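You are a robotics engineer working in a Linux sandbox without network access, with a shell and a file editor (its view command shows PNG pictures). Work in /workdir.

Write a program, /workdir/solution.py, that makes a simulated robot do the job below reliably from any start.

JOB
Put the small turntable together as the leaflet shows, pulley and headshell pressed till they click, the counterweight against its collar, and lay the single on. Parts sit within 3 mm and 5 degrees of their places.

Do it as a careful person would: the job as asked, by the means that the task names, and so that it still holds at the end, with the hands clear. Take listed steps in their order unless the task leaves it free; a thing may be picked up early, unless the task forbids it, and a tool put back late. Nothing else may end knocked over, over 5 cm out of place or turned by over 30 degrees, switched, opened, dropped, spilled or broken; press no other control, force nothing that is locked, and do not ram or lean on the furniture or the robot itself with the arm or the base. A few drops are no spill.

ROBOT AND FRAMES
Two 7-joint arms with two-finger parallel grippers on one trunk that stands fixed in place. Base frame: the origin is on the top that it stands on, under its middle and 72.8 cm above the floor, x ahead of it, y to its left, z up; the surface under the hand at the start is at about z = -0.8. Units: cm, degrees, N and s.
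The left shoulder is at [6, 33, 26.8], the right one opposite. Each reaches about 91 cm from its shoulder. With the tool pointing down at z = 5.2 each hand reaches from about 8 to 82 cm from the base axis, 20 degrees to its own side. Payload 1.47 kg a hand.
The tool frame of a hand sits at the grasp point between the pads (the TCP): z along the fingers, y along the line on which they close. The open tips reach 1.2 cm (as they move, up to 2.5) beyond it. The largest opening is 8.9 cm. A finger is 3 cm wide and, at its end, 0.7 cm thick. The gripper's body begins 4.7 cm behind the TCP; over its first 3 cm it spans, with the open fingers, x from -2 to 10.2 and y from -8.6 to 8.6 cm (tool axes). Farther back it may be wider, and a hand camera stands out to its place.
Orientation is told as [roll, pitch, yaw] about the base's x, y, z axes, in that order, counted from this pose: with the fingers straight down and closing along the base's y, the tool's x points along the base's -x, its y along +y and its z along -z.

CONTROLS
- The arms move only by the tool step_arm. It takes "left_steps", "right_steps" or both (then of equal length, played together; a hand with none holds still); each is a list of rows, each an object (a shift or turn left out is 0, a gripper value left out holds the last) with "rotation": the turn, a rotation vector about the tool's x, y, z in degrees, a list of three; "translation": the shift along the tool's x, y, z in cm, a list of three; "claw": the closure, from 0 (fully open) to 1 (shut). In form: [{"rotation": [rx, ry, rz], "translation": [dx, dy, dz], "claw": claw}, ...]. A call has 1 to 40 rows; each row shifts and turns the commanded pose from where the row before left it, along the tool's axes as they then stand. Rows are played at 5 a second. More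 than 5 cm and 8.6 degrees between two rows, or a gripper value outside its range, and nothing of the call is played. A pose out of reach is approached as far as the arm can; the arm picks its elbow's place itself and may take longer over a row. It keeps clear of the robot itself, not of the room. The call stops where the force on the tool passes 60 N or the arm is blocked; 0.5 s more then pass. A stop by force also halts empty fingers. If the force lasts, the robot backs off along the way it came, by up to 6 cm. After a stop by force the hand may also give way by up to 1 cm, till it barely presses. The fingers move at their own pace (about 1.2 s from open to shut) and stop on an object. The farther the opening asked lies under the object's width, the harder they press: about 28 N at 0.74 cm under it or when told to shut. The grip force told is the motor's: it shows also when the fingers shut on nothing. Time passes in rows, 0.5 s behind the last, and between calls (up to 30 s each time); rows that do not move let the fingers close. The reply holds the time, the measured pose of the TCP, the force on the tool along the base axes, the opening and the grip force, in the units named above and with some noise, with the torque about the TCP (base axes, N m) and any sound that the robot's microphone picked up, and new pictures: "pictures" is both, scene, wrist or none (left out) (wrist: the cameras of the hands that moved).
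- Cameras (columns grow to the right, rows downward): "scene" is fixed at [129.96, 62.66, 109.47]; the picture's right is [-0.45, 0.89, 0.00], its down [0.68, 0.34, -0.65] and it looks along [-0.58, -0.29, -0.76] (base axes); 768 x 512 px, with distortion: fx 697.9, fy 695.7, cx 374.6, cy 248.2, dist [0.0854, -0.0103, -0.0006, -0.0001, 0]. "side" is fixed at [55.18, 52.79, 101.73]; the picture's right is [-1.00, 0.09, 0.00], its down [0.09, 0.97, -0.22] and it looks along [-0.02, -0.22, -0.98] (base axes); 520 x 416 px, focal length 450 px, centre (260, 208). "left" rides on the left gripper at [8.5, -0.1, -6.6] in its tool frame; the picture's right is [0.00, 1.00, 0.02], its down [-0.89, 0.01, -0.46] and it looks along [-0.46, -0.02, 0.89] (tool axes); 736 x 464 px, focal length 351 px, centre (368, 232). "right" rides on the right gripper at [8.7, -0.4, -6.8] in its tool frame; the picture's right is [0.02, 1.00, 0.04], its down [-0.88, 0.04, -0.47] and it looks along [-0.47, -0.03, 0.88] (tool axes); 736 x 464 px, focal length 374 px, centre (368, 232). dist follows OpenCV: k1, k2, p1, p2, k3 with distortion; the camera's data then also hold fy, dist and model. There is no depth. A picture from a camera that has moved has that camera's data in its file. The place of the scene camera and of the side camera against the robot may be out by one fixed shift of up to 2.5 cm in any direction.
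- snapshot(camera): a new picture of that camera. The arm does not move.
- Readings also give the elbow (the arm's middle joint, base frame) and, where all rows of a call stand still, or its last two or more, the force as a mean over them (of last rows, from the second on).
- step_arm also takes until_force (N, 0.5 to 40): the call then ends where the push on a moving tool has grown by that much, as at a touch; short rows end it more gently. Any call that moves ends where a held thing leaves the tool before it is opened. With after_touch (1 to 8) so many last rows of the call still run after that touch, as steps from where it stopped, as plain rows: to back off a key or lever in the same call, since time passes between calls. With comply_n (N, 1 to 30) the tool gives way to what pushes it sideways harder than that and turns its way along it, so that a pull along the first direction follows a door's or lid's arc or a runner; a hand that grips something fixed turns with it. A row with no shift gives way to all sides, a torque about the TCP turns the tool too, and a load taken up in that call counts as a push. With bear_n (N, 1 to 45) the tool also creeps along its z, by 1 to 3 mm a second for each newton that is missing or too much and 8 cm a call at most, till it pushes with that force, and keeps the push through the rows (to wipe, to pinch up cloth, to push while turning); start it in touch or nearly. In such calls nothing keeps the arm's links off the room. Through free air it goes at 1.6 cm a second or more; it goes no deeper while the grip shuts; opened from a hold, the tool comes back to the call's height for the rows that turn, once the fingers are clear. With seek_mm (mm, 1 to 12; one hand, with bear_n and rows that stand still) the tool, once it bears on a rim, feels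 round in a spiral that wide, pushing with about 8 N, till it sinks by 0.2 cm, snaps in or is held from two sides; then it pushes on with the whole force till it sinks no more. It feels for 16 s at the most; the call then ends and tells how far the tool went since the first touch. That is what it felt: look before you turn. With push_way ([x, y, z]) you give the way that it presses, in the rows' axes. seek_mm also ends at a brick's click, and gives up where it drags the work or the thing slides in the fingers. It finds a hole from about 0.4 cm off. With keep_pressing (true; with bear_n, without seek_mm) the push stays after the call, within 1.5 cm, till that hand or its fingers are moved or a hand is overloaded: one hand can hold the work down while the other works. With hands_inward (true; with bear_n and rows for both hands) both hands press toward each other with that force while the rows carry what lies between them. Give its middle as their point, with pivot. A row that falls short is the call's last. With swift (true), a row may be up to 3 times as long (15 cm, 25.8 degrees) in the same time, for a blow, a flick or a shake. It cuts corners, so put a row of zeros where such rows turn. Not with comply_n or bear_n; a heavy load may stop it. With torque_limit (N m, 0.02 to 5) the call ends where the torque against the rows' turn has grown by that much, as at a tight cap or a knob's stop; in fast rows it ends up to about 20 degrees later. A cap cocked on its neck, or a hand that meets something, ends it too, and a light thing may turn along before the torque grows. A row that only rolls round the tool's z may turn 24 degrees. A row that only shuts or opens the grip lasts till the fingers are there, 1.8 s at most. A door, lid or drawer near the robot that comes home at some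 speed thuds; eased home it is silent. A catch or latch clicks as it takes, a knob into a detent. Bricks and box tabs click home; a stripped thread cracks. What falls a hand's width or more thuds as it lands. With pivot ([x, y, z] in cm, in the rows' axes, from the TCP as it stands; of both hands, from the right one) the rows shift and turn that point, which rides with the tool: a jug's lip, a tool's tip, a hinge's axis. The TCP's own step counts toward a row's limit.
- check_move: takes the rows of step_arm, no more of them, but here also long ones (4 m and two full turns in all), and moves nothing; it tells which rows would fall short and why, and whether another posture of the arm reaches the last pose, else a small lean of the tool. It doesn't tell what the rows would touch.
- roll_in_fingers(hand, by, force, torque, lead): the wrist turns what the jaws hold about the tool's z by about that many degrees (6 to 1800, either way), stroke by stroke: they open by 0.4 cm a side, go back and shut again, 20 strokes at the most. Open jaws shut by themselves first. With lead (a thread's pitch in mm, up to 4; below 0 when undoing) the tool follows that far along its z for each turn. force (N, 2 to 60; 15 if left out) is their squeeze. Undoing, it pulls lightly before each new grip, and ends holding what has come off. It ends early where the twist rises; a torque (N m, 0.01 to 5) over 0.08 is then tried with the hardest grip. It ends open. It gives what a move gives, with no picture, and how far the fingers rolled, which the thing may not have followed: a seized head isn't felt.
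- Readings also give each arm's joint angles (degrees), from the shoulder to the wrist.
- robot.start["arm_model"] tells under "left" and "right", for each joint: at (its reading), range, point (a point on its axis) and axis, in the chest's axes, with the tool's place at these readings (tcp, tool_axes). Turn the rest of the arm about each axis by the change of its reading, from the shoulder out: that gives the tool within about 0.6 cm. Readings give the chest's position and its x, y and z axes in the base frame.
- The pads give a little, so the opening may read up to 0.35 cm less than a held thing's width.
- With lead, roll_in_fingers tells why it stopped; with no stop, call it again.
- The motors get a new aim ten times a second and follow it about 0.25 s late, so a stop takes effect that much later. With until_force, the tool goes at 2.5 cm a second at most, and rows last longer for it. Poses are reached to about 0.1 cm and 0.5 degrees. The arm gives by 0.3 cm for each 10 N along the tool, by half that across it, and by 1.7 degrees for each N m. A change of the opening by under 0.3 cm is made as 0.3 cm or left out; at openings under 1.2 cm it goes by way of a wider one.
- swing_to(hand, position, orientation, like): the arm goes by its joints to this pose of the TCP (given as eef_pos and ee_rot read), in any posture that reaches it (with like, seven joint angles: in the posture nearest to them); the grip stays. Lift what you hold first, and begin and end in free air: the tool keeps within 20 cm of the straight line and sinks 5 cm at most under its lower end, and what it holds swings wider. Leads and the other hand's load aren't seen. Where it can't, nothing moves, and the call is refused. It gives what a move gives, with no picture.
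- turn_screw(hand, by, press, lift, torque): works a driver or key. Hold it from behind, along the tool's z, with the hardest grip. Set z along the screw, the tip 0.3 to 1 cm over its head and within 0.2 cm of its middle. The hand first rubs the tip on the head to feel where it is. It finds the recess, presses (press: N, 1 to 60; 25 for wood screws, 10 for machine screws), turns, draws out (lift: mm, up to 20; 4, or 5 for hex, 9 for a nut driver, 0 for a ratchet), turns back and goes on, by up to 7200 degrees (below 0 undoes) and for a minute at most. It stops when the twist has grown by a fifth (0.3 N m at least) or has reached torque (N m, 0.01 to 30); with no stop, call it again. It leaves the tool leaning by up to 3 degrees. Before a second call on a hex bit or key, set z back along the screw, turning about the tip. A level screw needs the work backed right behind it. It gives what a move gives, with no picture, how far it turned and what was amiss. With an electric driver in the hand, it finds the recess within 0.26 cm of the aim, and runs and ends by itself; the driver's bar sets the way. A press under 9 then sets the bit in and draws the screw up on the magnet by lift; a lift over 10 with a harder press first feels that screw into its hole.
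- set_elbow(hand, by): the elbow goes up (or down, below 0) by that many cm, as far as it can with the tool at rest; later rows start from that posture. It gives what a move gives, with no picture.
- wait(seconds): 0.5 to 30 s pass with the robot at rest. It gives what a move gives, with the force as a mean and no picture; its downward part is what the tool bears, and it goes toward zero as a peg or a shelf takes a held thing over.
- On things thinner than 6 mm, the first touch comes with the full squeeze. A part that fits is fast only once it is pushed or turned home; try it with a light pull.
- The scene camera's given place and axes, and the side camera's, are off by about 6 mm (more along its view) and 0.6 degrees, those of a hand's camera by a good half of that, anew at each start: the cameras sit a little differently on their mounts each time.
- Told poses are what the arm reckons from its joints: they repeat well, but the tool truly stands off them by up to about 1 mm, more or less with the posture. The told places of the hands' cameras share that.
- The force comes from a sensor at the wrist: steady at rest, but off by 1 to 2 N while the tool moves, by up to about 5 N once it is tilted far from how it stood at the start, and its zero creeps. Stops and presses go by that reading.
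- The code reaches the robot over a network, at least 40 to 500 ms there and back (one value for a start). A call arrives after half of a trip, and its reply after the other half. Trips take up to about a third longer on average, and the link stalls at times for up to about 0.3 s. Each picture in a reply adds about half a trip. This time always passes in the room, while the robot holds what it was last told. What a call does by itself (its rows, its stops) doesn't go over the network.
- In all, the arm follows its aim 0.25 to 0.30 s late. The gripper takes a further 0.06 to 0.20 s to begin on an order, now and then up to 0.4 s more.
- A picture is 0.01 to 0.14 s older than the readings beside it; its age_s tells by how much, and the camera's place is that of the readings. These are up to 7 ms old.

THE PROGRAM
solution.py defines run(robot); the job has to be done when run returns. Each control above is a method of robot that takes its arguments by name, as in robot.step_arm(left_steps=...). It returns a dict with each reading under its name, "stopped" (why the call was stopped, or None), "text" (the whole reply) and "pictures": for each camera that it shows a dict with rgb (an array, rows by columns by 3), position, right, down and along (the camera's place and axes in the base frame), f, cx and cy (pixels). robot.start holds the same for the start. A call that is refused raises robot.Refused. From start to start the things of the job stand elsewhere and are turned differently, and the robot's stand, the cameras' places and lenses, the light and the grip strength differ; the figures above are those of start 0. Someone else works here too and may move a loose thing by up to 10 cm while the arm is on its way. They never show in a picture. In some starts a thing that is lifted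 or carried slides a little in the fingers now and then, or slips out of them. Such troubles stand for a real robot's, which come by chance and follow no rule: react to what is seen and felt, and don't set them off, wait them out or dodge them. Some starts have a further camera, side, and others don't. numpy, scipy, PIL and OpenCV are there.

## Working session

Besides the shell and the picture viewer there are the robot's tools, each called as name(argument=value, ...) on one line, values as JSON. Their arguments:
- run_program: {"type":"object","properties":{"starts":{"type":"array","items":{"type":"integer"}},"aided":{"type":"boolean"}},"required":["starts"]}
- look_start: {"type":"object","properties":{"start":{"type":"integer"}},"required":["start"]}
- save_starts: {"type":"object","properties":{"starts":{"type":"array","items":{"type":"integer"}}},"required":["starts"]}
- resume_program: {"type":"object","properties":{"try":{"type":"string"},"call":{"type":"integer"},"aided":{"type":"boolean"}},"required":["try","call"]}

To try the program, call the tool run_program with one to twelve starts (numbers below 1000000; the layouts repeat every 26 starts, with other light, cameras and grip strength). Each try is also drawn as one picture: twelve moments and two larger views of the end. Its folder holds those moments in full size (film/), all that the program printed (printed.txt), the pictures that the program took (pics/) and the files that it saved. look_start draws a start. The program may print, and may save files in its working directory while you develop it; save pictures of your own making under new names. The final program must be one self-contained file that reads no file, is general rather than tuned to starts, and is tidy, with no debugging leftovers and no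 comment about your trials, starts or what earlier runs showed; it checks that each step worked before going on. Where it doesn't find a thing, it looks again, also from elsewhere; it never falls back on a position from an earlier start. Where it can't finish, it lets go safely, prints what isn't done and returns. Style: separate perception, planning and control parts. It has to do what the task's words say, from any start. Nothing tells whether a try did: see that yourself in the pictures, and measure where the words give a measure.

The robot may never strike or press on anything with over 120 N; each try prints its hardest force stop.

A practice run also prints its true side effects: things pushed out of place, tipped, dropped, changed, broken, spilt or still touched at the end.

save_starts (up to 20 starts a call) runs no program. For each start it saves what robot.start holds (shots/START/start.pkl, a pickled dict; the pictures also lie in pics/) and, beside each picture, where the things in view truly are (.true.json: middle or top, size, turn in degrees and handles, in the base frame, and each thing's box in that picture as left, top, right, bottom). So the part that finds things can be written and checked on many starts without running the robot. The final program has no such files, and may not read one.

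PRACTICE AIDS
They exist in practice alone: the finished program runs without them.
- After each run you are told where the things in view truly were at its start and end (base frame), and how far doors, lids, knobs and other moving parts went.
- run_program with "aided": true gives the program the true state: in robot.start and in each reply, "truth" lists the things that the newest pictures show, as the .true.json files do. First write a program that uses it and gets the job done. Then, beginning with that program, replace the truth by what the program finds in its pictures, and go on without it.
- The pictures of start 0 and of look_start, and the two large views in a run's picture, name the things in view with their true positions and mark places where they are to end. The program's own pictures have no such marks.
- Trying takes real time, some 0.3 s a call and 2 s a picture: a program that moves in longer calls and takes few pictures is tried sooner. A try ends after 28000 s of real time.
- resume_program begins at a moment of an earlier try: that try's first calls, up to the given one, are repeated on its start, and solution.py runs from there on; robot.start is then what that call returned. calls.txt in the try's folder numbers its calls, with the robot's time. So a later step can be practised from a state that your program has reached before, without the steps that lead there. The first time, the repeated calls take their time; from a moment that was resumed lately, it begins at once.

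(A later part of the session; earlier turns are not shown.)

```bash
cd /workdir && wc -l src/*.py && cat src/70_cell.py
```

```text
   101 src/00_head.py
   191 src/10_solids.py
   181 src/12_models.py
   285 src/20_vision.py
    64 src/30_search.py
   234 src/32_parts.py
    64 src/34_layout.py
   188 src/40_kinematics.py
    65 src/42_views.py
   179 src/45_grasps.py
   173 src/47_handling.py
   184 src/60_arm.py
   178 src/70_cell.py
   357 src/80_job.py
  2444 total
# ======================================================================================
# Control: getting about and keeping track of things
# ======================================================================================


class Workbench:
    """The left arm, which works, the right one, which watches, and what they know of the scene."""

    # Points on the board to look at, and the wished side and lean of the camera.
    SURVEY = ((-27, 5, 0, -10), (-10, 10, 0, -10), (8, 10, 0, -15), (26, 10, 0, -25),
              (26, 10, 110, 0), (9, 11, 90, 0), (-9, 11, 90, 5), (-27, 9, 70, 0))
    ROUND = ((0, 10), (50, -25), (100, 10))
    CLEAR_HEIGHT, LOOKOUT_HEIGHT, BERTH = 24.0, 41.0, 2.0

    def __init__(self, robot):
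        self.robot, self.scene = robot, Scene()
        self.arm, self.lookout = Arm(robot, "left"), Arm(robot, "right")
        self.trunk = [model("mast", pose()),
                      model("pillar", shift(self.arm.chain.shoulder * (1, 1, 0)))]

    def obstacles(self, *ignored, arm=None, wary=False):
        """What a hand must keep off; if wary, also wherever unseen things may stand."""
        zones = ["leaflet", "anything"] if wary else ["leaflet"]
        other = self.lookout.body().at(self.lookout.tool @ shift(self.BERTH * Z))
        if arm is self.lookout:
            other = self.arm.body()
        return Obstacles([*self.scene.others(*ignored), other, *self.trunk,
                          *(model(zone, self.scene["board"].frame) for zone in zones)])

    def travel(self, goal, arm=None, wary=False):
        """Takes a hand, by default the left, through free air to a pose."""
        arm, obstacles = arm or self.arm, self.obstacles(arm=arm, wary=wary)
        need(goal, "no pose is in reach")
        route = plan_route(arm.chain, arm.joints, arm.aim, goal, arm.riders(), obstacles)
        if route is None or arm.stuck:
            arm.rise_to(self.CLEAR_HEIGHT)
            above = self.scene["board"].position + self.CLEAR_HEIGHT * Z
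            arm.swing(goal if goal[2, 3] > self.CLEAR_HEIGHT else
                      need(plan_upright(arm.chain, obstacles, goal, above), "there is no way on"))
            route = plan_route(arm.chain, arm.joints, arm.aim, goal, arm.riders(), obstacles)
        need(route, "there is no way on")
        while route:
            count = arm.chain.steady_stretch(route, arm.joints)
            arm.move(*route[:count])
            del route[:count]
            room, sway = obstacles.gaps(carry(arm.aim, arm.riders()), 3).min(), abs(arm.joints[2])
            if sway > 15 and room >= min(3, 0.6 + (sway / 30) ** 2):
                arm.raise_elbow()

    def back_off(self):
        """Draws the empty hand out from among the things and lets whatever moves come to rest."""
        arm = self.arm
        if arm.lost:
            self.scene.last_seen[arm.lost.name], arm.lost = arm.lost.middle, None
        if arm.squeezing and not arm.held:
            arm.tare()
            if arm.opening > 0.1:
                self.set_down()
        if not arm.held and self.obstacles().gaps(carry(arm.tool, arm.riders()), 2).min() < 2:
            arm.feel(shift(4 * unit(0.3 * Z - arm.tool[:3, 2])) @ arm.aim, force=15, pace=0.5)
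        self.robot.wait(seconds=2)

    def set_down(self):
        """Lowers whatever is in the fingers till it touches something, and lets go of it."""
        arm = self.arm
        arm.feel(shift((self.scene["board"].position - arm.aim[:3, 3]) * Z) @ arm.aim,
                 force=3, pace=0.3)
        arm.open_to(arm.opening + 1)

    def view_of(self, point, distance, side, lean):
        arm = self.arm
        self.travel(plan_viewpoint(arm.chain, arm.camera, self.obstacles(wary=True), point,
                                   distance, side, lean), wary=True)
        if arm.opening < MAX_OPENING - 0.5:
            arm.open_to(MAX_OPENING)
        return arm.look()

    def sweep(self, variation):
        """Views of the whole board; each variation takes them from other places."""
        board, nudge = self.scene["board"].frame, (0, -8, 3)[variation % 3]
        return [self.view_of(carry(board, (x, y + nudge, 0)), 31 + min(variation, 4), side, lean)
                for x, y, side, lean in self.SURVEY]

    def find_work(self, variation):
        """Finds the board in the fixed cameras, then everything on it with the left hand's."""
        scene = self.scene
        if variation % 2 == 0 or "board" not in scene:
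            views = [View(self.robot.snapshot(camera=camera)["pictures"][camera], Mount())
                     for camera in self.robot.start["pictures"] if camera != "right"]
            board, score = find_board(views, self.arm.chain.shoulder * Y / 3 + 50 * X, 50)
            need(score > 0.25, "the board is not to be seen")
            scene.put(board)
        self.post_lookout()
        views = self.sweep(variation)
        scene.put(*find_layout(views, scene["board"].position))
        need("plinth" in scene, "the plinth is not to be seen")
        review(scene, PARTS, views, scene["board"].position, 48)
        self.post_lookout()
        landmarks = [scene[name] for name in ("board", "plinth", *STANDS) if name in scene]
        calibrate_by_edges([self.watch()], landmarks, np.zeros(6), FAR[2:], scene.others())

    def post_lookout(self):
        """Puts the right hand's camera over the leaflet, facing the plinth."""
        arm, board = self.lookout, self.scene["board"].frame
        goal = plan_lookout(arm.chain, arm.camera, arm.joints, Obstacles([model("leaflet", board)]),
                            *carry(board, [(-14, -30, 45), (0, -3, 6)]))
        need(goal, "the right hand has no place to watch from")
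        if separation(arm.aim, goal)[1] > 20:
            arm.rise_to(self.LOOKOUT_HEIGHT)
        arm.swing(goal)

    @contextmanager
    def plinth_held(self):
        """The right hand bears on the deck meanwhile, so that the plinth cannot slide."""
        arm, post = self.lookout, self.lookout.aim
        goal = plan_steadying(arm.chain, self.obstacles(arm=arm), self.scene["plinth"],
                              self.arm.chain.links(self.arm.joints))
        above = need(goal, "the right hand cannot reach the plinth") @ shift(-12 * Z)
        arm.open_to(0)
        try:
            self.travel(above, arm)
            arm.tare()
            need(arm.feel(goal @ shift(0.6 * Z), force=4, pace=0.4), "the deck is not to be felt")
            need(separation(arm.tool, goal)[0] < 1.8, "the right hand met something")
            arm.press(-Z, 35, 1)
            yield
        finally:
            self.arm.ease()
            if arm.tool[2, 3] < above[2, 3]:
                arm.move(arm.tool, above, pace=1.5)
            self.travel(post, arm)
            arm.open_to(MAX_OPENING)

    def watch(self):
        """A view from the lookout."""
        return self.lookout.look(self.arm.body(), *([self.arm.load()] if self.arm.held else []))

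    def loose(self):
        """What is known but not part of the assembly."""
        return self.scene.others(*self.scene.assembled)

    def relocate_assembly(self):
        """Looks from the lookout whether the plinth is still in its place, and finds it if not."""
        views, assembly = [self.watch()], self.scene.assembly()
        if edge_support(assembly, views, self.loose(), 1.5) < SURE:
            found, support = wide_fit(assembly, views, SLIDING, self.loose())
            if support < LIKELY:
                found = find_plinth(assembly, views, assembly.position, 14, SLIDING) or assembly
            self.scene.move_assembly(found.frame)

    def track_assembly(self, views):
        """Fits the plinth and what it carries to close views."""
        assembly, support = best_fit(self.scene.assembly(), views, (1, 1, 0.2, 0.2, 0.2, 3),
                                     self.loose())
        need(support > LIKELY, "the plinth is not where it was")
        self.scene.move_assembly(assembly.frame)

    def look_around(self, point, variation, distance=28):
        return [self.view_of(point, distance, side + (0, -40, 40)[variation % 3], lean)
                for side, lean in self.ROUND]

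    def search(self, name, variation):
        """Looks for a part round where it was last, then over the whole board."""
        scene = self.scene
        names = [name, *(part for part in PARTS if part not in (name, *scene.assembled))]
        if name in scene.last_seen:
            spot = scene.last_seen[name] * (1, 1, 0)
            spot += floor_under(np.array([spot]), scene.others())[0].clip(-1) * Z
            views = self.look_around(spot, variation, 27 + model(name, pose()).extent)
            if scene["plinth"].distance(np.array([spot]))[0] < 6:
                with suppress(Setback):
                    self.track_assembly(views)
            review(scene, names, views, spot, 16)
        if name not in scene:
            review(scene, names, self.sweep(variation), scene["board"].position, 48)
        need(name in scene, "it is not to be seen")
```

```bash
cd /workdir && cat src/80_job.py
```

```text
# ======================================================================================
# Control: the job
# ======================================================================================


class Step:
    """Takes one part, fits it and checks that it sits."""

    NEAR_ENOUGH = 0.25
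    # How far a part may have shifted and turned in the fingers.
    STEADY = (0.1, 0.05, 0.05, 0.05, 0.1, 0.1)
    PINCH_SLIDING = (0.5, 0.05, 0.3, 1, 6, 3)
    DISC_SLIDING = (1, 0, 1, 4, 0, 2)
    # How far it may lie off its seat once it is let go.
    SETTLING = (0.25, 0.25, 0.25, 1, 1, 2)

    def __init__(self, bench, fitting):
        self.bench, self.arm, self.scene = bench, bench.arm, bench.scene
        self.fitting, self.name = fitting, fitting.name
        self.spin, self.clicked = pose(), False
        self.taken_at, self.goes_in_grip = None, 0

    def attempt(self, number):
        """One go at the step, from whatever state the last one left."""
        if number or self.name not in self.scene:
            self.take_stock(number)
        if not self.sits() and not self.wants_pressing():
            if not self.arm.held:
                self.take()
            if not self.engaged(self.arm.load()):
                self.offer()
            self.push_home()
            self.let_go()
        if self.wants_pressing():
            self.press_on()
        need(self.sits(), "it does not sit")
        if self.scene[self.name].is_round:
            self.scene.put(self.fitting.seated(self.scene))
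        self.scene.assembled.append(self.name)

    def take_stock(self, number):
        self.bench.back_off()
        self.bench.relocate_assembly()
        self.goes_in_grip += 1
        if self.arm.held and self.goes_in_grip > 1:
            self.put_back()
        if not self.arm.held:
            self.bench.search(self.name, number)

    def give_up(self, number):
        if self.arm.held and number == 0:
            self.put_back()
        elif self.arm.held:
            self.bench.set_down()
        self.bench.back_off()

    def still_sits(self, views):
        """Whether a later look at the fitted part finds nothing amiss."""
        part, support = wide_fit(self.scene[self.name], views, self.SETTLING, self.scene.others())
        self.scene.put(part)
        return support > 0.3 and self.sits()

    def sits(self):
        """Whether the part is known to be in its seat, and has clicked if it should."""
        if self.name not in self.scene:
            return False
        part, seated = self.scene[self.name], self.fitting.seated(self.scene)
        if self.fitting.button:
            return self.clicked and self.engaged(part)
        to_go, aside = self.fitting.shortfall(self.scene, part)
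        if not self.engaged(part) or max(to_go, aside) > self.NEAR_ENOUGH:
            return False
        askew = min(separation(twin.frame, seated.frame)[1] for twin in twins(self.fitting, part))
        if part.is_round:
            askew = min(angle_between(twin.up, seated.up) for twin in twins(self.fitting, part))
        return askew < 3 + 6 / part.extent ** 2

    def wants_pressing(self):
        """Whether the part is on its pin and has only to be pressed home."""
        return (self.fitting.button and not self.clicked
                and self.name in self.scene and self.engaged(self.scene[self.name]))

    def engaged(self, part):
        """Whether the part is already some way onto its pin."""
        to_go, aside = self.fitting.shortfall(self.scene, part)
        return aside < 0.5 and -0.5 < to_go < self.fitting.travel - 0.3

    def track_part(self, views):
        part = confirmed(self.scene[self.name], views, self.scene.others(), (1, 1, 0.2, 3, 3, 10))
        need(part and belief(part, views[-1:], self.scene.others()) > 0.3, "it is not where it was")
        self.scene.put(part)
        return part

    def look_closely(self, tool, part):
        arm = self.arm
        self.bench.travel(plan_close_look(arm.chain, arm.camera, self.bench.obstacles(),
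                                          arm.riders(), tool, part))
        return arm.look()

    def take(self):
        """Picks the part up so that it can be fitted, turning it over first where need be."""
        for _ in range(3):
            situation = self.arm.chain, self.bench.obstacles(self.name), self.scene, self.fitting
            plan = plan_picking(*situation)
            if plan:
                return self.pick(*plan)
            self.turn_over(*need(plan_turning(*situation), "there is no way to grasp it"))
        raise Setback("it will not lie right")

    def turn_over(self, grasp, goal):
        self.pick(self.scene[self.name], grasp)
        self.bench.travel(shift(2 * Z) @ goal)
        self.scene.last_seen[self.name] = self.arm.load().middle
        self.bench.set_down()
        self.arm.move(self.arm.aim @ shift(-4 * Z), pace=1)
        self.bench.search(self.name, 0)

    def pick(self, part, grasp):
        arm, bench = self.arm, self.bench
        self.scene.put(part)
        arm.open_to(max(grasp.opening, 4))
        views = [self.look_closely(grasp.path(part)[1], part)]
        part = self.track_part(views)
        arm.open_to(grasp.opening)
        bench.travel(grasp.path(part)[0])
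        part = self.track_part([*views, arm.look()])
        hover, *path = grasp.path(part)
        arm.settle(hover, hover[:3, 2], 0.06)
        if arm.feel(*path, force=7, pace=0.4):
            need(separation(arm.tool, path[-1])[0] < 0.25, "the fingers met something")
            arm.move(shift(0.15 * Z) @ arm.aim)
        arm.grip(part, grasp)
        self.scene.forget(self.name)
        self.taken_at, self.goes_in_grip = arm.aim, 0
        self.spin = turn(Z, heading((inverse(self.fitting.seated(self.scene).frame) @ part.frame)[:3, 0]))
        if not self.engaged(part):
            arm.move(grasp.lifted(arm.aim), pace=1, spin=4)

    def put_back(self):
        """Lets go of the part: on its pin if it is on, else where it was taken from."""
        arm = self.arm
        if not self.engaged(arm.load()):
            self.bench.travel(shift(3 * Z) @ self.taken_at)
            arm.feel(self.taken_at, force=4, pace=0.2)
        self.scene.put(model(self.name, arm.load().frame))
        self.release()

    def release(self):
        arm = self.arm
        arm.open_to(arm.opening + self.fitting.slack)
        arm.move(arm.aim @ shift(-4 * Z), pace=1)

    def goal(self, gap):
        return self.fitting.tool_at(self.scene, self.spin, self.arm.held.frame, gap)

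    def plan_spin(self):
        arm = self.arm
        spin, _ = plan_placing(arm.chain, self.bench.obstacles(), self.scene, self.fitting,
                               arm.held.frame, arm.opening)
        self.spin = need(spin, "it cannot be fitted as it is held")

    def measure_load(self, view, freedom):
        """Fits the part in the fingers, as having stayed put unless it has plainly slid."""
        load, support = best_fit(self.arm.load(), [view], self.STEADY, self.scene.others())
        slid = wide_fit(self.arm.load(), [view], freedom, self.scene.others())
        if slid[1] > support + 0.08 or self.fitting.is_disc:
            load, support = slid
        need(support > 0.3, "it is not to be made out in the fingers")
        self.arm.correct_load(load)
        view.fingers = [*apart_from(load, view.fingers), load]

    def watch_assembly(self):
        """A view from the lookout, lined up with the assembly as the left hand knows it."""
        view, assembly = self.bench.watch(), self.scene.assembly()
        need(edge_support(assembly, [view], self.bench.loose(), 3) > 0.3,
             "the plinth is not where it was")
        calibrate_by_edges([view], [assembly], np.zeros(6), NEAR, self.bench.loose())
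        return view

    def track_seat(self, views):
        """Fits the assembly, and the part's carrier within its play, to close views."""
        scene, carrier = self.scene, self.fitting.carrier
        self.bench.track_assembly(views)
        if carrier != "plinth":
            scene.put(best_fit(scene[carrier], views, (0.1, 0.1, 0.1, 1, 1, 2), scene.others())[0])

    def offer(self):
        """Brings the part before its seat and lines the two up."""
        arm, bench, fitting, scene = self.arm, self.bench, self.fitting, self.scene
        self.plan_spin()
        if fitting.is_disc:
            scene.put(fit(scene[fitting.carrier], [self.watch_assembly()], (0.1, 0.1, 0, 0, 0, 0),
                          scene.others()))
            for gap in (fitting.travel + 3.5, fitting.travel + 0.8):
                bench.travel(self.goal(gap))
                self.measure_load(self.watch_assembly(), self.DISC_SLIDING)
        else:
            views = [self.look_closely(self.goal(0), model(self.name, fitting.seated(scene).frame))]
            self.measure_load(views[0], self.PINCH_SLIDING)
            bench.track_assembly(views)
            bench.travel(self.goal(fitting.travel + 1))
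            views.append(arm.look())
            self.measure_load(views[1], self.PINCH_SLIDING)
            self.track_seat(views)
        self.line_up()

    def line_up(self, offset=ORIGIN):
        self.arm.settle(shift(offset) @ self.goal(self.fitting.travel + 0.3),
                        self.fitting.direction(self.scene))

    def to_go(self):
        return (self.goal(0)[:3, 3] - self.arm.tool[:3, 3]) @ self.fitting.direction(self.scene)

    def advance(self):
        """Moves the part along its way till it touches or should be home."""
        way = self.fitting.direction(self.scene)
        self.arm.feel(shift((self.to_go() + 0.15) * way) @ self.arm.aim, force=4, pace=0.1)

    def disc_hangs(self):
        """Whether the lookout sees the disc higher than it should be by now."""
        disc, _ = wide_fit(self.arm.load(), [self.watch_assembly()], self.DISC_SLIDING,
                           self.scene.others())
        return (disc.position - (self.goal(0) @ self.arm.held.frame)[:3, 3])[2] > 0.4

    def lower_disc(self):
        """Lowers a disc over its pin, combing for it where need be. Tells whether it is on."""
        for trial in range(4):
            if trial or self.fitting.snug:
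                self.arm.comb(0.85)
            self.advance()
            if not self.disc_hangs():
                return True
            self.arm.move(self.goal(self.fitting.travel + 0.8), pace=0.4)
            self.measure_load(self.watch_assembly(), self.DISC_SLIDING)
            self.line_up()
        return False

    def lower_part(self):
        """Lowers a small part, feeling for its seat where it catches. Tells whether it is on."""
        self.advance()
        for _ in range(2):
            if self.to_go() > 0.45:
                self.arm.seek(-Z)
                self.advance()
        return self.engaged(self.arm.load())

    def thread_part(self):
        """Slides a part onto the loose tone arm, trying again beside where it butts."""
        side = np.cross(self.fitting.direction(self.scene), Z)
        for across, up in ((0, 0), (0, -1), (1, 0.5), (-1, 0.5), (0, 1.5), (-1.5, -1), (1.5, -1)):
            self.line_up(0.11 * (across * side + up * Z))
            self.advance()
            if self.engaged(self.arm.load()):
                return True
        return False

    def push_home(self):
        """Puts the part into its seat. What goes on sideways is pressed home in the grip."""
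        arm, fitting, way = self.arm, self.fitting, self.fitting.direction(self.scene)
        arm.tare()
        clicks = arm.clicks
        slide_on = (self.lower_disc if fitting.is_disc else
                    self.lower_part if fitting.goes_down else self.thread_part)
        if self.engaged(arm.load()):
            self.advance()
        elif not slide_on():
            arm.move(self.goal(fitting.travel + 1), pace=0.5)
            raise Setback("it did not go on")
        if not fitting.goes_down and arm.clicks == clicks:
            arm.press(way, 4, self.to_go() + 0.3)
            if arm.clicks == clicks and (fitting.button or self.to_go() > 0.2):
                with self.bench.plinth_held():
                    arm.press(way, 25, max(self.to_go(), 0) + 0.6)
        arm.ease()
        self.clicked |= arm.clicks > clicks

    def let_go(self):
        """Opens, draws back and looks where the part is."""
        self.scene.put(self.fitting.seated(self.scene))
        self.release()
        self.examine([self.watch_assembly() if self.fitting.is_disc else self.arm.look()])

    def examine(self, views):
        """Fits the part, which should be in its seat, to the views."""
        if not self.fitting.goes_down:
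            self.track_seat(views)
        seated = self.fitting.seated(self.scene)
        part, support = wide_fit(seated, views, self.SETTLING, self.scene.others())
        self.scene.put(part)
        need(support > LIKELY, "it is not to be seen in its seat")

    def press_on(self):
        """Presses on the part with shut fingers till it clicks."""
        arm, fitting, way = self.arm, self.fitting, self.fitting.direction(self.scene)
        goal = plan_upright(arm.chain, self.bench.obstacles(self.name), arm.aim,
                            carry(fitting.seated(self.scene).frame, fitting.button))
        before = shift(-2 * way) @ need(goal, "there is no way to press it")
        arm.open_to(0)
        self.bench.travel(before)
        with nullcontext() if fitting.goes_down else self.bench.plinth_held():
            arm.tare()
            clicks = arm.clicks
            arm.feel(shift(0.2 * way) @ goal, force=4, pace=0.2)
            arm.press(way, 52 if fitting.goes_down else 30, 0.6)
            self.clicked = arm.clicks > clicks
            arm.move(arm.tool, before, pace=0.7)


class Job:
    """Fits the parts in the leaflet's order and goes over the whole at the end."""

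    ATTEMPTS, ROUNDS = 7, 2
    IN_VIEW_AT_THE_END = ("tone arm", "counterweight", "headshell", "single")

    def __init__(self, bench):
        self.bench, self.scene = bench, bench.scene
        self.steps = [Step(bench, fitting) for fitting in FITTINGS]

    def persist(self, task, attempt, attempts=ATTEMPTS):
        """Repeats an attempt till it succeeds. Tells whether it did."""
        for number in range(attempts):
            try:
                attempt(number)
                return True
            except (Setback, self.bench.robot.Refused) as setback:
                print(f"{task}: {setback}")
        return False

    def open_steps(self):
        return [step for step in self.steps if step.name not in self.scene.assembled]

    def inspect(self, variation):
        """Looks at the finished turntable from three sides and reopens steps that came undone."""
        views = self.bench.look_around(carry(self.scene["plinth"].frame, (3, 0, 8)), variation)
        self.bench.track_assembly(views)
        for step in self.steps:
            if step.name in self.IN_VIEW_AT_THE_END and not step.still_sits(views):
                print(f"{step.name}: it has come out of its seat")
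                self.scene.assembled.remove(step.name)

    def assemble(self):
        for _ in range(self.ROUNDS):
            for step in self.open_steps():
                if not self.persist(step.name, step.attempt):
                    self.persist("letting go", step.give_up, 3)
                    return
            self.persist("the last look", self.inspect, 3)
            if not self.open_steps():
                return


def run(robot):
    job = Job(Workbench(robot))
    if job.persist("finding the work", job.bench.find_work):
        job.assemble()
    missing = [step.name for step in job.open_steps()]
    print(f"Not fitted: {', '.join(missing)}." if missing else "The turntable is put together.")
```

```bash
cd /workdir && cat src/60_arm.py
```

```text
# ======================================================================================
# Control: the arms
# ======================================================================================


class Setback(Exception):
    """A step did not go as planned."""


def need(value, complaint):
    """The value, unless it is missing or false."""
    if value is None or value is False or value is np.False_:
        raise Setback(complaint)
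    return value


class Arm:
    """One arm with its gripper and camera. It keeps track of its aim and of what it holds."""

    POINTING_DOWN = np.diag([-1.0, 1.0, -1.0])
    ROWS_PER_CALL = 40

    def __init__(self, robot, hand):
        self.robot, self.hand = robot, hand
        self.chain, self.mount = Chain(robot.start, hand), Mount()
        self.clicks, self.stuck = 0, False
        self.held, self.held_width, self.squeezing, self.lost = None, 0.0, False, None
        self._read(robot.start)
        self.aim, self.unloaded = self.tool, self.force
        self.camera = inverse(self.tool) @ View(robot.start["pictures"][hand], self.mount).told

    def _read(self, reply):
        angles = Rotation.from_euler("xyz", reply[f"{self.hand}_ee_rot"], degrees=True)
        self.tool = pose(angles.as_matrix() @ self.POINTING_DOWN, reply[f"{self.hand}_eef_pos"])
        self.joints = np.array(reply[f"{self.hand}_joint angles"])
        self.opening = float(np.clip(reply[f"{self.hand}_width"], 0, MAX_OPENING))
        self.force = np.array(reply.get(f"{self.hand}_mean force")
                              or reply[f"{self.hand}_contact_force"])
        self.stopped = reply["stopped"]
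        self.clicks += "heard: snap" in reply["text"]
        if self.stopped:
            self.aim = self.tool
        if self.held and (self.opening < 0.3 * self.held_width
                          or "left the tool" in str(self.stopped)):
            self.held, self.lost = None, self.load()
            raise Setback("it slipped out of the fingers")

    def _play(self, rows, **options):
        self._read(self.robot.step_arm(**{f"{self.hand}_steps": rows}, **options))

    def follow(self, poses, **options):
        """Moves through the poses, one a row. Tells whether nothing stopped it."""
        for first in range(0, len(poses), self.ROWS_PER_CALL):
            rows = []
            for goal in poses[first:first + self.ROWS_PER_CALL]:
                step, self.aim = inverse(self.aim) @ goal, goal
                rows.append({"translation": step[:3, 3].tolist(),
                             "rotation": vector_of(step).tolist()})
            self._play(rows, **options)
            if self.stopped:
                return False
        return True

    def move(self, *corners, pace=4.0, spin=8.0):
        """Moves along the corners, which it has to reach."""
        need(self.follow(spaced([self.aim, *corners], pace, spin)), "the arm was stopped")
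        distance, angle = separation(self.aim, self.tool)
        self.stuck = distance > 2 or angle > 8
        if self.stuck:
            self.aim = self.tool
            raise Setback("the arm fell short")

    def rise_to(self, height):
        """Goes straight up to about a height, unless it is higher."""
        if self.aim[2, 3] < height:
            self.follow(spaced([self.aim, shift((height - self.aim[2, 3]) * Z) @ self.aim], 3, 8))
            self.aim = self.tool
        need(self.tool[2, 3] > height - 5, "the hand cannot rise")

    def feel(self, *corners, force, pace):
        """Moves slowly along the corners till it touches something. Tells whether it did."""
        return not self.follow(spaced([self.aim, *corners], pace, 5 * pace), until_force=force)

    def settle(self, goal, way, tolerance=0.04):
        """Goes to the goal and corrects till the tool lies on the line through it along way."""
        self.move(goal, pace=1.5)
        for _ in range(4):
            miss = np.cross(self.tool[:3, 3] - goal[:3, 3], way)
            if np.linalg.norm(miss) < tolerance:
                break
            self.aim = between(self.aim, self.tool, 0.7)
            self.move(goal)

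    def press(self, way, force, reach):
        """Pushes along a way, giving way sideways, till a click, the force or the reach's end."""
        unloaded, start, clicks = self.unloaded, self.tool[:3, 3], self.clicks
        for _ in range(30):
            load = self.force - unloaded
            push = -load @ way
            if self.clicks > clicks or push > force or (self.tool[:3, 3] - start) @ way > reach:
                break
            step = (0.08 - 0.2 * way[2]) * way + 0.03 * (load + push * way)
            if not self.follow([shift(step) @ self.aim]):
                break

    def ease(self):
        """Stops pushing."""
        if np.linalg.norm(self.force - self.unloaded) > 1.5:
            self.move(self.tool, pace=0.5)

    def comb(self, depth):
        """Sets a disc down a little past its pin and draws it back in a zigzag till it catches."""
        ahead = unit(self.aim[:3, 2] * (1, 1, 0))
        start = shift(0.35 * ahead - depth * Z) @ self.aim
        self.move(shift(depth * Z) @ start, start, pace=0.3)
        self.follow([shift(0.45 * np.sin(10 * np.pi * share) * np.cross(Z, ahead)
                           - 0.8 * share * ahead) @ start for share in np.linspace(0, 1, 41)[1:]],
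                    until_force=4)
        self.ease()
        pull = (self.force - self.unloaded) * (1, 1, 0)
        self.move(shift(np.clip(0.05 * pull, -0.2, 0.2)) @ self.aim)

    def seek(self, way):
        """Bears lightly along a way and feels round till the load sinks in."""
        self.follow([self.aim] * 5, bear_n=8, seek_mm=3, push_way=(way @ self.aim[:3, :3]).tolist())
        self.aim = self.tool

    def swing(self, goal):
        """Goes to the goal by the joints, into the usual posture."""
        joints = need(self.chain.posture(goal), "a pose is out of reach")
        angles = Rotation.from_matrix(goal[:3, :3] @ self.POINTING_DOWN).as_euler("xyz", True)
        reply = self.robot.swing_to(hand=self.hand, position=goal[:3, 3].tolist(),
                                    orientation=angles.tolist(), like=joints.tolist())
        self.aim, self.stuck = goal, False
        self._read(reply)
        need(not self.stopped, "the arm was stopped")

    def raise_elbow(self):
        """Goes back into the usual posture on the spot, if it can."""
        if self.chain.posture(self.aim) is not None:
            with suppress(self.robot.Refused):
                self.swing(self.aim)

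    def open_to(self, opening):
        self.held, self.squeezing = None, opening == 0
        self._play([{"claw": float(np.clip(1 - opening / MAX_OPENING, 0, 1))}])

    def grip(self, part, grasp):
        """Shuts the fingers on a part that lies between them as the grasp has it."""
        self.open_to(0)
        self.tare()
        if abs(self.opening - grasp.width) > min(0.4, 0.6 * grasp.width):
            self.open_to(grasp.opening)
            raise Setback("the fingers missed it")
        self.held, self.held_width = part.at(inverse(grasp.tool)), self.opening

    def tare(self):
        """Stands still and takes the force felt as zero."""
        self.follow([self.aim] * 3)
        self.unloaded = self.force

    def load(self):
        """What it holds, in the base frame."""
        pads = self.tool @ shift((tip_reach(self.opening) - 0.6) * Z)
        return Body(self.held.name, self.held.solids, self.tool @ self.held.frame, pads)

    def correct_load(self, body):
        self.held = self.held.at(inverse(self.tool) @ body.frame)

    def riders(self):
        """Points on the hand and its load, in the tool's frame."""
        load = [carry(self.held.frame, skin(self.held.solids))] if self.held else []
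        return np.concatenate([hand_skin(self.opening), *load])

    def body(self):
        return Body("hand", hand_solids(round(self.opening, 1)), self.tool)

    def look(self, *covers):
        """A view from its camera; covers are moving things that hide a part of the scene."""
        picture = self.robot.snapshot(camera=self.hand)["pictures"][self.hand]
        fingers = Body("fingers", self.body().solids[:6], self.tool)
        return View(picture, self.mount, [fingers, *covers, *([self.load()] if self.held else [])])
```

```bash
cd /workdir && cat src/40_kinematics.py src/47_handling.py
```

```text
# ======================================================================================
# Planning: postures, clearances, routes and grasps
# ======================================================================================


def tool_pose(position, camera_side, lean=0.0):
    """The tool pointing down, its camera toward a heading and its wrist leaning that way."""
    return shift(position) @ turn(Z, camera_side) @ turn(Y, lean) @ turn(X, 180)


class Chain:
    """One arm's kinematics. Postures keep the elbow up: the third joint stays at zero."""

    ELBOW_UP, ALL = [0, 1, 3, 4, 5, 6], list(range(7))
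    LINK_RADIUS = 6.0
    # How far the arm may lean back and turn outward or inward; beyond that the room is not seen.
    BACKWARD_LEAN, OUTWARD_TURN, INWARD_TURN = 38.0, 55.0, 110.0

    def __init__(self, start, hand):
        arm = start["arm_model"][hand]
        chest = pose(np.transpose(start["chest axes"]), start["chest position"])
        self.readings, self.limits = np.array(arm["at"]), np.array(arm["range"])
        self.points = carry(chest, arm["point"])
        self.axes = unit(np.array(arm["axis"]) @ chest[:3, :3].T)
        self.tool = chest @ pose(np.transpose(arm["tool_axes"]), arm["tcp"])
        self.shoulder = self.points[0]

    def forward(self, joints):
        """The tool's pose, and each joint's point and axis."""
        rotation, offset, points, axes = np.eye(3), np.zeros(3), [], []
        for point, axis, angle in zip(self.points, self.axes, joints - self.readings):
            points.append(rotation @ point + offset)
            axes.append(rotation @ axis)
            rotation = rotation @ rotation_of(axis * angle)
            offset = points[-1] - rotation @ point
        return pose(rotation, offset) @ self.tool, np.array(points), np.array(axes)

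    def links(self, joints):
        """Points along the middle of the arm, from the elbow to the hand."""
        tool, points, _ = self.forward(joints)
        corners = [points[3], points[5], points[6], carry(tool, -17 * Z)]
        return np.concatenate([np.linspace(a, b, 8) for a, b in zip(corners, corners[1:])])

    def solve(self, goal, seed, moving=ELBOW_UP):
        """Joints that reach the goal, continued from the seed; None if there are none."""
        joints = np.array(seed, float)
        for _ in range(25):
            tool, points, axes = self.forward(joints)
            twist = cv2.Rodrigues(goal[:3, :3] @ tool[:3, :3].T)[0].ravel()
            error = np.concatenate([goal[:3, 3] - tool[:3, 3], 20 * twist])
            if error @ error < 0.002:
                return joints
            jacobian = np.hstack([np.cross(axes, tool[:3, 3] - points), 20 * axes])[moving]
            step = np.degrees(jacobian @ np.linalg.solve(jacobian.T @ jacobian + np.eye(6), error))
            joints[moving] += step * min(1, 35 / np.abs(step).max())
        return None

    def posture(self, goal):
        """The usual posture for a pose, with the wrist bent the usual way; None if out of reach."""
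        azimuth = heading(goal[:3, 3] - 20 * goal[:3, 2] - self.shoulder) * self.axes[0, 2]
        for forearm in (0, 80, -80):
            seed = np.array([azimuth, 10, 0, 100, forearm, 70, 0])
            tool, _, axes = self.forward(seed)
            side = aligning(goal[:3, 2], tool[:3, 2])[:3, :3] @ goal[:3, 0]
            seed[6] = heading(side @ tool[:3, :3]) * (axes[6] @ tool[:3, 2])
            joints = self.solve(goal, seed)
            if joints is not None:
                joints = wrapped(joints)
                if self.strain(joints) < np.inf and abs(joints[6]) < self.limits[6, 1] - 7:
                    return joints
        return None

    def strain(self, joints):
        """Grows near joint limits and singular postures; infinite where they are too near."""
        room = np.minimum(joints - self.limits[:, 0], self.limits[:, 1] - joints)
        inward = joints[0] + joints[2]
        room[0] = min(self.OUTWARD_TURN + inward, self.INWARD_TURN - inward)
        room[1] = self.BACKWARD_LEAN + joints[1] * max(toward(joints[0])[0], 0.6)
        elbow, wrist = joints[3], joints[5]
        if room.min() < 2 or elbow < 30 or wrist < 8:
            return np.inf
        shortfalls = np.r_[1 - room / (20, 20, 20, 15, 50, 40, 35), 2 - elbow / 28, 1.3 - wrist / 27]
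        return 2 * (np.maximum(shortfalls, 0) ** 2).sum()

    def trace(self, poses, joints):
        """The worst strain on the way through the poses, from the given joints on."""
        worst = 0.0
        for goal in poses:
            joints = self.solve(goal, joints)
            worst = np.inf if joints is None else max(worst, self.strain(joints))
            if worst == np.inf:
                break
        return worst

    def steady_stretch(self, poses, joints):
        """How many poses the arm passes, moving all joints as it likes, till its elbow sways."""
        limit = max(22, abs(joints[2]) + 10)
        for count, goal in enumerate(poses, 1):
            joints = self.solve(goal, joints, self.ALL)
            if joints is None or abs(joints[2]) > limit:
                return count
        return len(poses)


def hand_skin(opening):
    return skin(hand_solids(round(opening, 1)))


class Obstacles:
    """The solids that the hand and its load have to keep off."""

    def __init__(self, bodies):
        placed = [(solid, body.frame @ solid.frame) for body in bodies for solid in body.solids
                  if not isinstance(solid, Spot)]
        self.solids = [(solid, inverse(frame)) for solid, frame in placed]
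        self.centres = np.array([frame[:3, 3] for _, frame in placed])
        self.extents = np.array([np.abs(frame[:3, :3]) @ solid.half for solid, frame in placed])

    def gaps(self, points, enough):
        """The distance from the points to each solid, cut off at enough."""
        low, high = points.min(0) - enough, points.max(0) + enough
        near = np.all((self.centres + self.extents > low) & (self.centres - self.extents < high), 1)
        gaps = np.full(len(self.solids), float(enough))
        for index in np.flatnonzero(near):
            solid, unframe = self.solids[index]
            gaps[index] = min(enough, solid.distance(carry(unframe, points)).min())
        return gaps

    def crowding(self, points, poses):
        """Grows as points that ride through the poses come near things; infinite if they touch."""
        gaps = np.min([self.gaps(carry(frame, points), 0.8) for frame in poses], axis=0)
        return np.inf if gaps.min() < 0.03 else 3 * ((1 - gaps / 0.8) ** 2).sum()


def spaced(corners, pace, spin):
    """Poses along the corners that speed up and slow down, at most pace and spin apart."""
    lengths = [max(np.divide(separation(a, b), (pace, spin))) + 1e-9
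               for a, b in zip(corners, corners[1:])]
    marks = np.r_[0, np.cumsum(lengths)]
    speeds = np.array([1 / 3])
    while speeds.sum() < marks[-1]:
        ramp = np.arange(1, len(speeds) + 2) / 3
        speeds = np.minimum(1, np.minimum(ramp, ramp[::-1]))
    places = np.interp(np.cumsum(speeds) / speeds.sum() * marks[-1], marks, range(len(corners)))
    legs = np.minimum(places.astype(int), len(corners) - 2)
    return [between(corners[leg], corners[leg + 1], at - leg) for leg, at in zip(legs, places)]


def sweeps(chain, start, goal):
    """Ways between two poses: straight with a short or long turn, and along the joints' arcs."""
    x, y, z, w = Rotation.from_matrix((goal @ inverse(start))[:3, :3]).as_quat()
    short = wrapped(2 * heading((w, z)))
    tilted = turn(Z, -short, goal[:3, 3]) @ goal
    for angle in (short, short - 360 * np.sign(short)):
        distance, tilt = separation(start, tilted)
        shares = np.linspace(0, 1, 2 + int(max(distance / 2.5, (abs(angle) + tilt) / 10)))
        for early in (0, 1, -1):
            poses = []
            for share in shares:
                lead = early * min(share, 1 - share)
                frame = turn(Z, (share + lead) * angle) @ between(start, tilted, share - lead)
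                poses.append(pose(frame[:3, :3], between(start, goal, share)[:3, 3]))
            yield poses
    ends = [chain.posture(frame) for frame in (start, goal)]
    if all(joints is not None for joints in ends):
        count = 3 + int(np.abs(ends[0] - ends[1]).max() / 3)
        yield [start, *(chain.forward(j)[0] for j in np.linspace(*ends, count)[1:-1]), goal]


def plan_route(chain, joints, start, goal, riders, obstacles, margin=3.0):
    """Corner poses of a way to the goal, raised till the riding points clear everything."""
    needed = np.min([obstacles.gaps(carry(end, riders), margin) for end in (start, goal)], 0) - 0.1
    best, best_cost = None, np.inf
    for sweep in sweeps(chain, start, goal):
        lowest = min(start[2, 3], goal[2, 3])
        for height in lowest + np.array([0, 2, 4, 7, 10, 14, 19, 25]):
            poses = [shift(max(height - frame[2, 3], 0) * Z) @ frame for frame in sweep]
            if all((obstacles.gaps(carry(f, riders), margin) >= needed).all() for f in poses):
                strain = chain.trace([*poses[1:], goal], joints)
                if strain + len(poses) / 10 < best_cost:
                    best, best_cost = [*poses, goal], strain + len(poses) / 10
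                if strain < 1.5:
                    return best
    if best is None and margin > 1:
        return plan_route(chain, joints, start, goal, riders, obstacles, margin / 2)
    return best


def slant_cost(tool):
    return (angle_between(tool[:3, 2], -Z) / 60) ** 2


def plan_placing(chain, obstacles, scene, fitting, held, width):
    """How to spin the part, held at a pose in the tool, in its seat, and what that costs."""

    def effort(spin):
        path = [fitting.tool_at(scene, spin, held, gap) for gap in (fitting.travel + 1, 1, 0)]
        path.append(path[-1] @ shift(-4 * Z))
        return pose_cost(chain, obstacles, path, width + fitting.slack)

    return cheapest([(slant_cost(fitting.tool_at(scene, spin, held, 0)), spin)
                     for spin in fitting.spins], effort)


def twins(fitting, part):
    """The part in all the frames in which it looks the same."""
    frame = part.frame
    if part.is_round:
        frame = frame @ turn(Z, heading(frame[2, :3]))
    flips = [turn(X, 180, part.solids[0].frame[:3, 3])] if fitting.reversible else []
    return [part.at(frame @ flip @ spin) for flip in [pose(), *flips] for spin in fitting.spins]


def grasp_cost(chain, obstacles, part, grasp):
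    """How awkward it is to take the part so. It is judged a little above where it seems to lie."""
    sunk = -obstacles.gaps(carry(part.frame, skin(part.solids)), 1).min()
    path = [shift(np.clip(sunk + 0.05, 0, 0.25) * Z) @ tool for tool in grasp.path(part)]
    crowding = obstacles.crowding(hand_skin(grasp.width), path[-1:])
    if crowding == np.inf:
        return np.inf
    return crowding / 3 + pose_cost(chain, obstacles, [*path, grasp.lifted(path[-1])], grasp.opening)


def plan_picking(chain, obstacles, scene, fitting):
    """The twin of the part and the grasp that serve best both to take it and to fit it."""

    @lru_cache(maxsize=None)
    def placing_cost(grasp):
        return plan_placing(chain, obstacles, scene, fitting, inverse(grasp.tool), grasp.width)[1]

    def effort(option):
        cost = grasp_cost(chain, obstacles, *option)
        return cost if cost == np.inf else cost + placing_cost(option[1])

    return cheapest([(grasp.cost + slant_cost(part.frame @ grasp.tool), (part, grasp))
                     for part in twins(fitting, scene[fitting.name]) for grasp in fitting.grasps],
                    effort)[0]


def free_spots(board, known):
    """The few places on the board that have most room round them."""

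    def clutter(spot):
        points = level_grid(spot, 6, 1).reshape(-1, 3)
        raised = floor_under(points, known)[0] > spot[2] + 0.2
        return (raised @ np.exp(-np.linalg.norm(points - spot, axis=1) / 2)
                + np.linalg.norm(spot - board.position) / 50)

    return sorted(carry(board.frame, list(product(range(-24, 25, 4), (4, 8, 11), [0]))),
                  key=clutter)[:4]


def crosswise_pinches(fitting, part):
    """Pinches about a level line across a small part: a change of lean then turns it over."""
    middle, across, width = part.middle, Y, fitting.grasps[0].width
    if part.name == "headshell":
        middle, across, width = carry(part.frame, HEADSHELL_NOSE / 2 * X), X, HEADSHELL_NOSE
    lines = [twin.frame[:3, :3] @ across for twin in twins(fitting, part)]
    sides = {round(heading(line) + side) % 360 for line in lines if abs(line[2]) < 0.2
             for side in (90, 270)}
    grasps = [pinch(middle, side, lean, width, lowest(part) + 0.12, aside)
              for side, lean, aside in product(sides, (-55, -35, -15, 0, 12, 22), (-0.8, 0, 0.8))]
    return [grasp for grasp in grasps
            if carry(inverse(grasp.tool), middle)[2] < tip_reach(width) - 0.2]


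def tube_pinches(part):
    """Pinches across the tone arm's tube or stub: a roll about the tube then stands it up."""
    along, grasps = part.frame[:3, 0], []
    for place, side, roll, depth in product((-3.3, 3, 5.5, 8), (0, 180), range(-30, 31, 15),
                                            (0.7, 0.4)):
        point = carry(part.frame, TUBE + place * X)
        grasp = pinch(point, heading(along) + side, 0, 0.75, point[2] - depth)
        grasps.append(grasp.dearer(abs(place - 3) / 5, tool=turn(along, roll, point) @ grasp.tool))
    return grasps


def turning_means(fitting, part):
    """Grasps of a part that lies amiss, and tilts of the hand with which it may be laid down."""
    if part.name == "tone arm":
        grasps, leans, rolls = tube_pinches(part), (-20, 0, 20), range(-60, 61, 15)
    else:
        grasps, leans, rolls = crosswise_pinches(fitting, part), (-60, -45, -20, 0, 22), [0]
    return (with_narrow([replace(grasp, tool=inverse(part.frame) @ grasp.tool) for grasp in grasps]),
            [turn(X, roll) @ tool_pose(ORIGIN, 0, lean) for lean, roll in product(leans, rolls)])


def plan_turning(chain, obstacles, scene, fitting):
    """A grasp of a part that lies amiss, and a tool pose that lays it down better, in the open."""
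    if fitting.is_disc:
        return None
    part = scene[fitting.name]
    grasps, tilts = turning_means(fitting, part)
    spots = free_spots(scene["board"], scene.others(part.name))

    def laying(grasp, tilt, spot=ORIGIN, side=0):
        tool = turn(Z, side) @ tilts[tilt]
        turned = part.at(tool @ inverse(grasp.tool))
        bottom = min(lowest(turned), carry(tool, hand_skin(grasp.opening))[:, 2].min())
        move = shift(spot - (*turned.middle[:2], bottom - 0.3))
        return move @ tool, turned.at(move @ turned.frame)

    def shortcoming(grasp, tilt):
        tool, turned = laying(grasp, tilt)
        amiss = abs(angle_between(turned.up, Z) - angle_between(fitting.seat[:3, 2], Z))
        return grasp.cost + slant_cost(tool) / 2 + amiss / 5 + 3 * lowest(turned)

    def awkwardness(grasp, tool, turned):
        crowding = obstacles.crowding(skin(part.solids), [shift(0.5 * Z) @ turned.frame])
        return crowding + pose_cost(chain, obstacles, [tool, tool @ shift(-4 * Z)], grasp.opening)

    @lru_cache(maxsize=None)
    def place(grasp, tilt):
        return cheapest([(rank, laying(grasp, tilt, spot, side)) for rank, spot in enumerate(spots)
                         for side in range(0, 360, 30)], lambda pair: awkwardness(grasp, *pair))

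    def effort(option):
        cost = grasp_cost(chain, obstacles, part, option[0])
        return cost if cost == np.inf else (cost + place(*option)[1]) / 4

    options = [min(((shortcoming(grasp, tilt), (grasp, tilt)) for tilt in range(len(tilts))),
                   key=lambda pair: pair[0]) for grasp in grasps]
    best, _ = cheapest(options, effort)
    return best and (best[0], place(*best)[0][0])


def plan_upright(chain, obstacles, tool, point):
    """A pose, turned as little from the tool's as is easy, with shut fingertips at a point."""
    options = [((swing / 90) ** 2, tool_pose(point + tip_reach(0) * Z, heading(tool[:3, 0]) + swing))
               for swing in range(-180, 180, 20)]
    return cheapest(options, lambda goal: pose_cost(chain, obstacles, [goal], 0))[0]


def plan_steadying(chain, obstacles, plinth, other_links):
    """A pose in which shut fingers bear on the deck, with the arm well clear of the other one.

    Near the tone arm is best, as a push along it then has little leverage to turn the plinth.
    """

    def effort(tool):
        path = [tool @ shift(-back * Z) for back in (1.5, 6, 12)]
        cost = pose_cost(chain, obstacles, path, 0)
        if cost == np.inf:
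            return cost
        joints = chain.posture(path[0])
        links = np.concatenate([chain.links(chain.solve(goal, joints)) for goal in path])
        room = min(obstacles.gaps(links, 20).min() - chain.LINK_RADIUS,
                   cdist(links, other_links).min() - 2 * chain.LINK_RADIUS)
        return cost + 20 / room ** 2 if room > 1 else np.inf

    options = []
    spots = [(x, side * y, DECK) for x, y in ((-9, 8), (-4, 8.8), (2.5, 8), (5, 7.5))
             for side in (-1, 1)]
    for spot, side in product(spots, range(0, 360, 30)):
        for lean, way in [(0, 0), *product((15, 33), range(0, 360, 45))]:
            tool = turn(toward(way), lean) @ tool_pose(tip_reach(0) * Z, side)
            options.append(((lean / 25) ** 2 + ((ARM_POST[0] - spot[0]) / 10) ** 4,
                            shift(carry(plinth.frame, spot)) @ tool))
    return cheapest(options, effort)[0]
```

```bash
cd /workdir; ls; ls tries 2>/dev/null | tail; cat lg.sh ev.sh
```

```text
build.sh
dev
ev.sh
lg.sh
mont.py
ph.py
pics
runs
shots
solution.py
src
start0
tbl.py
#!/bin/bash
# lg.sh run from to : compact log excerpt
f=$(ls -d runs/$1*/ | head -1)log.txt
sed -n "/${2:-.}/,/${3:-ZZZ}/p" $f | sed -e 's/ q\[[^]]*\]//' -e 's/; the commanded pose.*//' -e 's/ (left hand): the force on the tool changed by as much as was asked/ F/' -e 's/ l step_//' -e "s/'until_force'/uf/" -e "s/hardest press of base[^|]*|//" -e "s/stops so far: [0-9]*//" | grep -v "snap left\|snap right" | cut -c1-${W:-200}
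#!/bin/bash
# ev.sh run pattern before [nth]: lines before an event
W=${W:-170} ./lg.sh $1 | grep -v "^best_fit\|^wide_fit\|^-- measure\|^sits" | awk -v p="$2" -v b=$3 -v n=${4:-1} '{a[NR]=$0} $0~p{c++; if(c==n){for(i=NR-b;i<=NR;i++)print a[i]; exit}}'; echo
```

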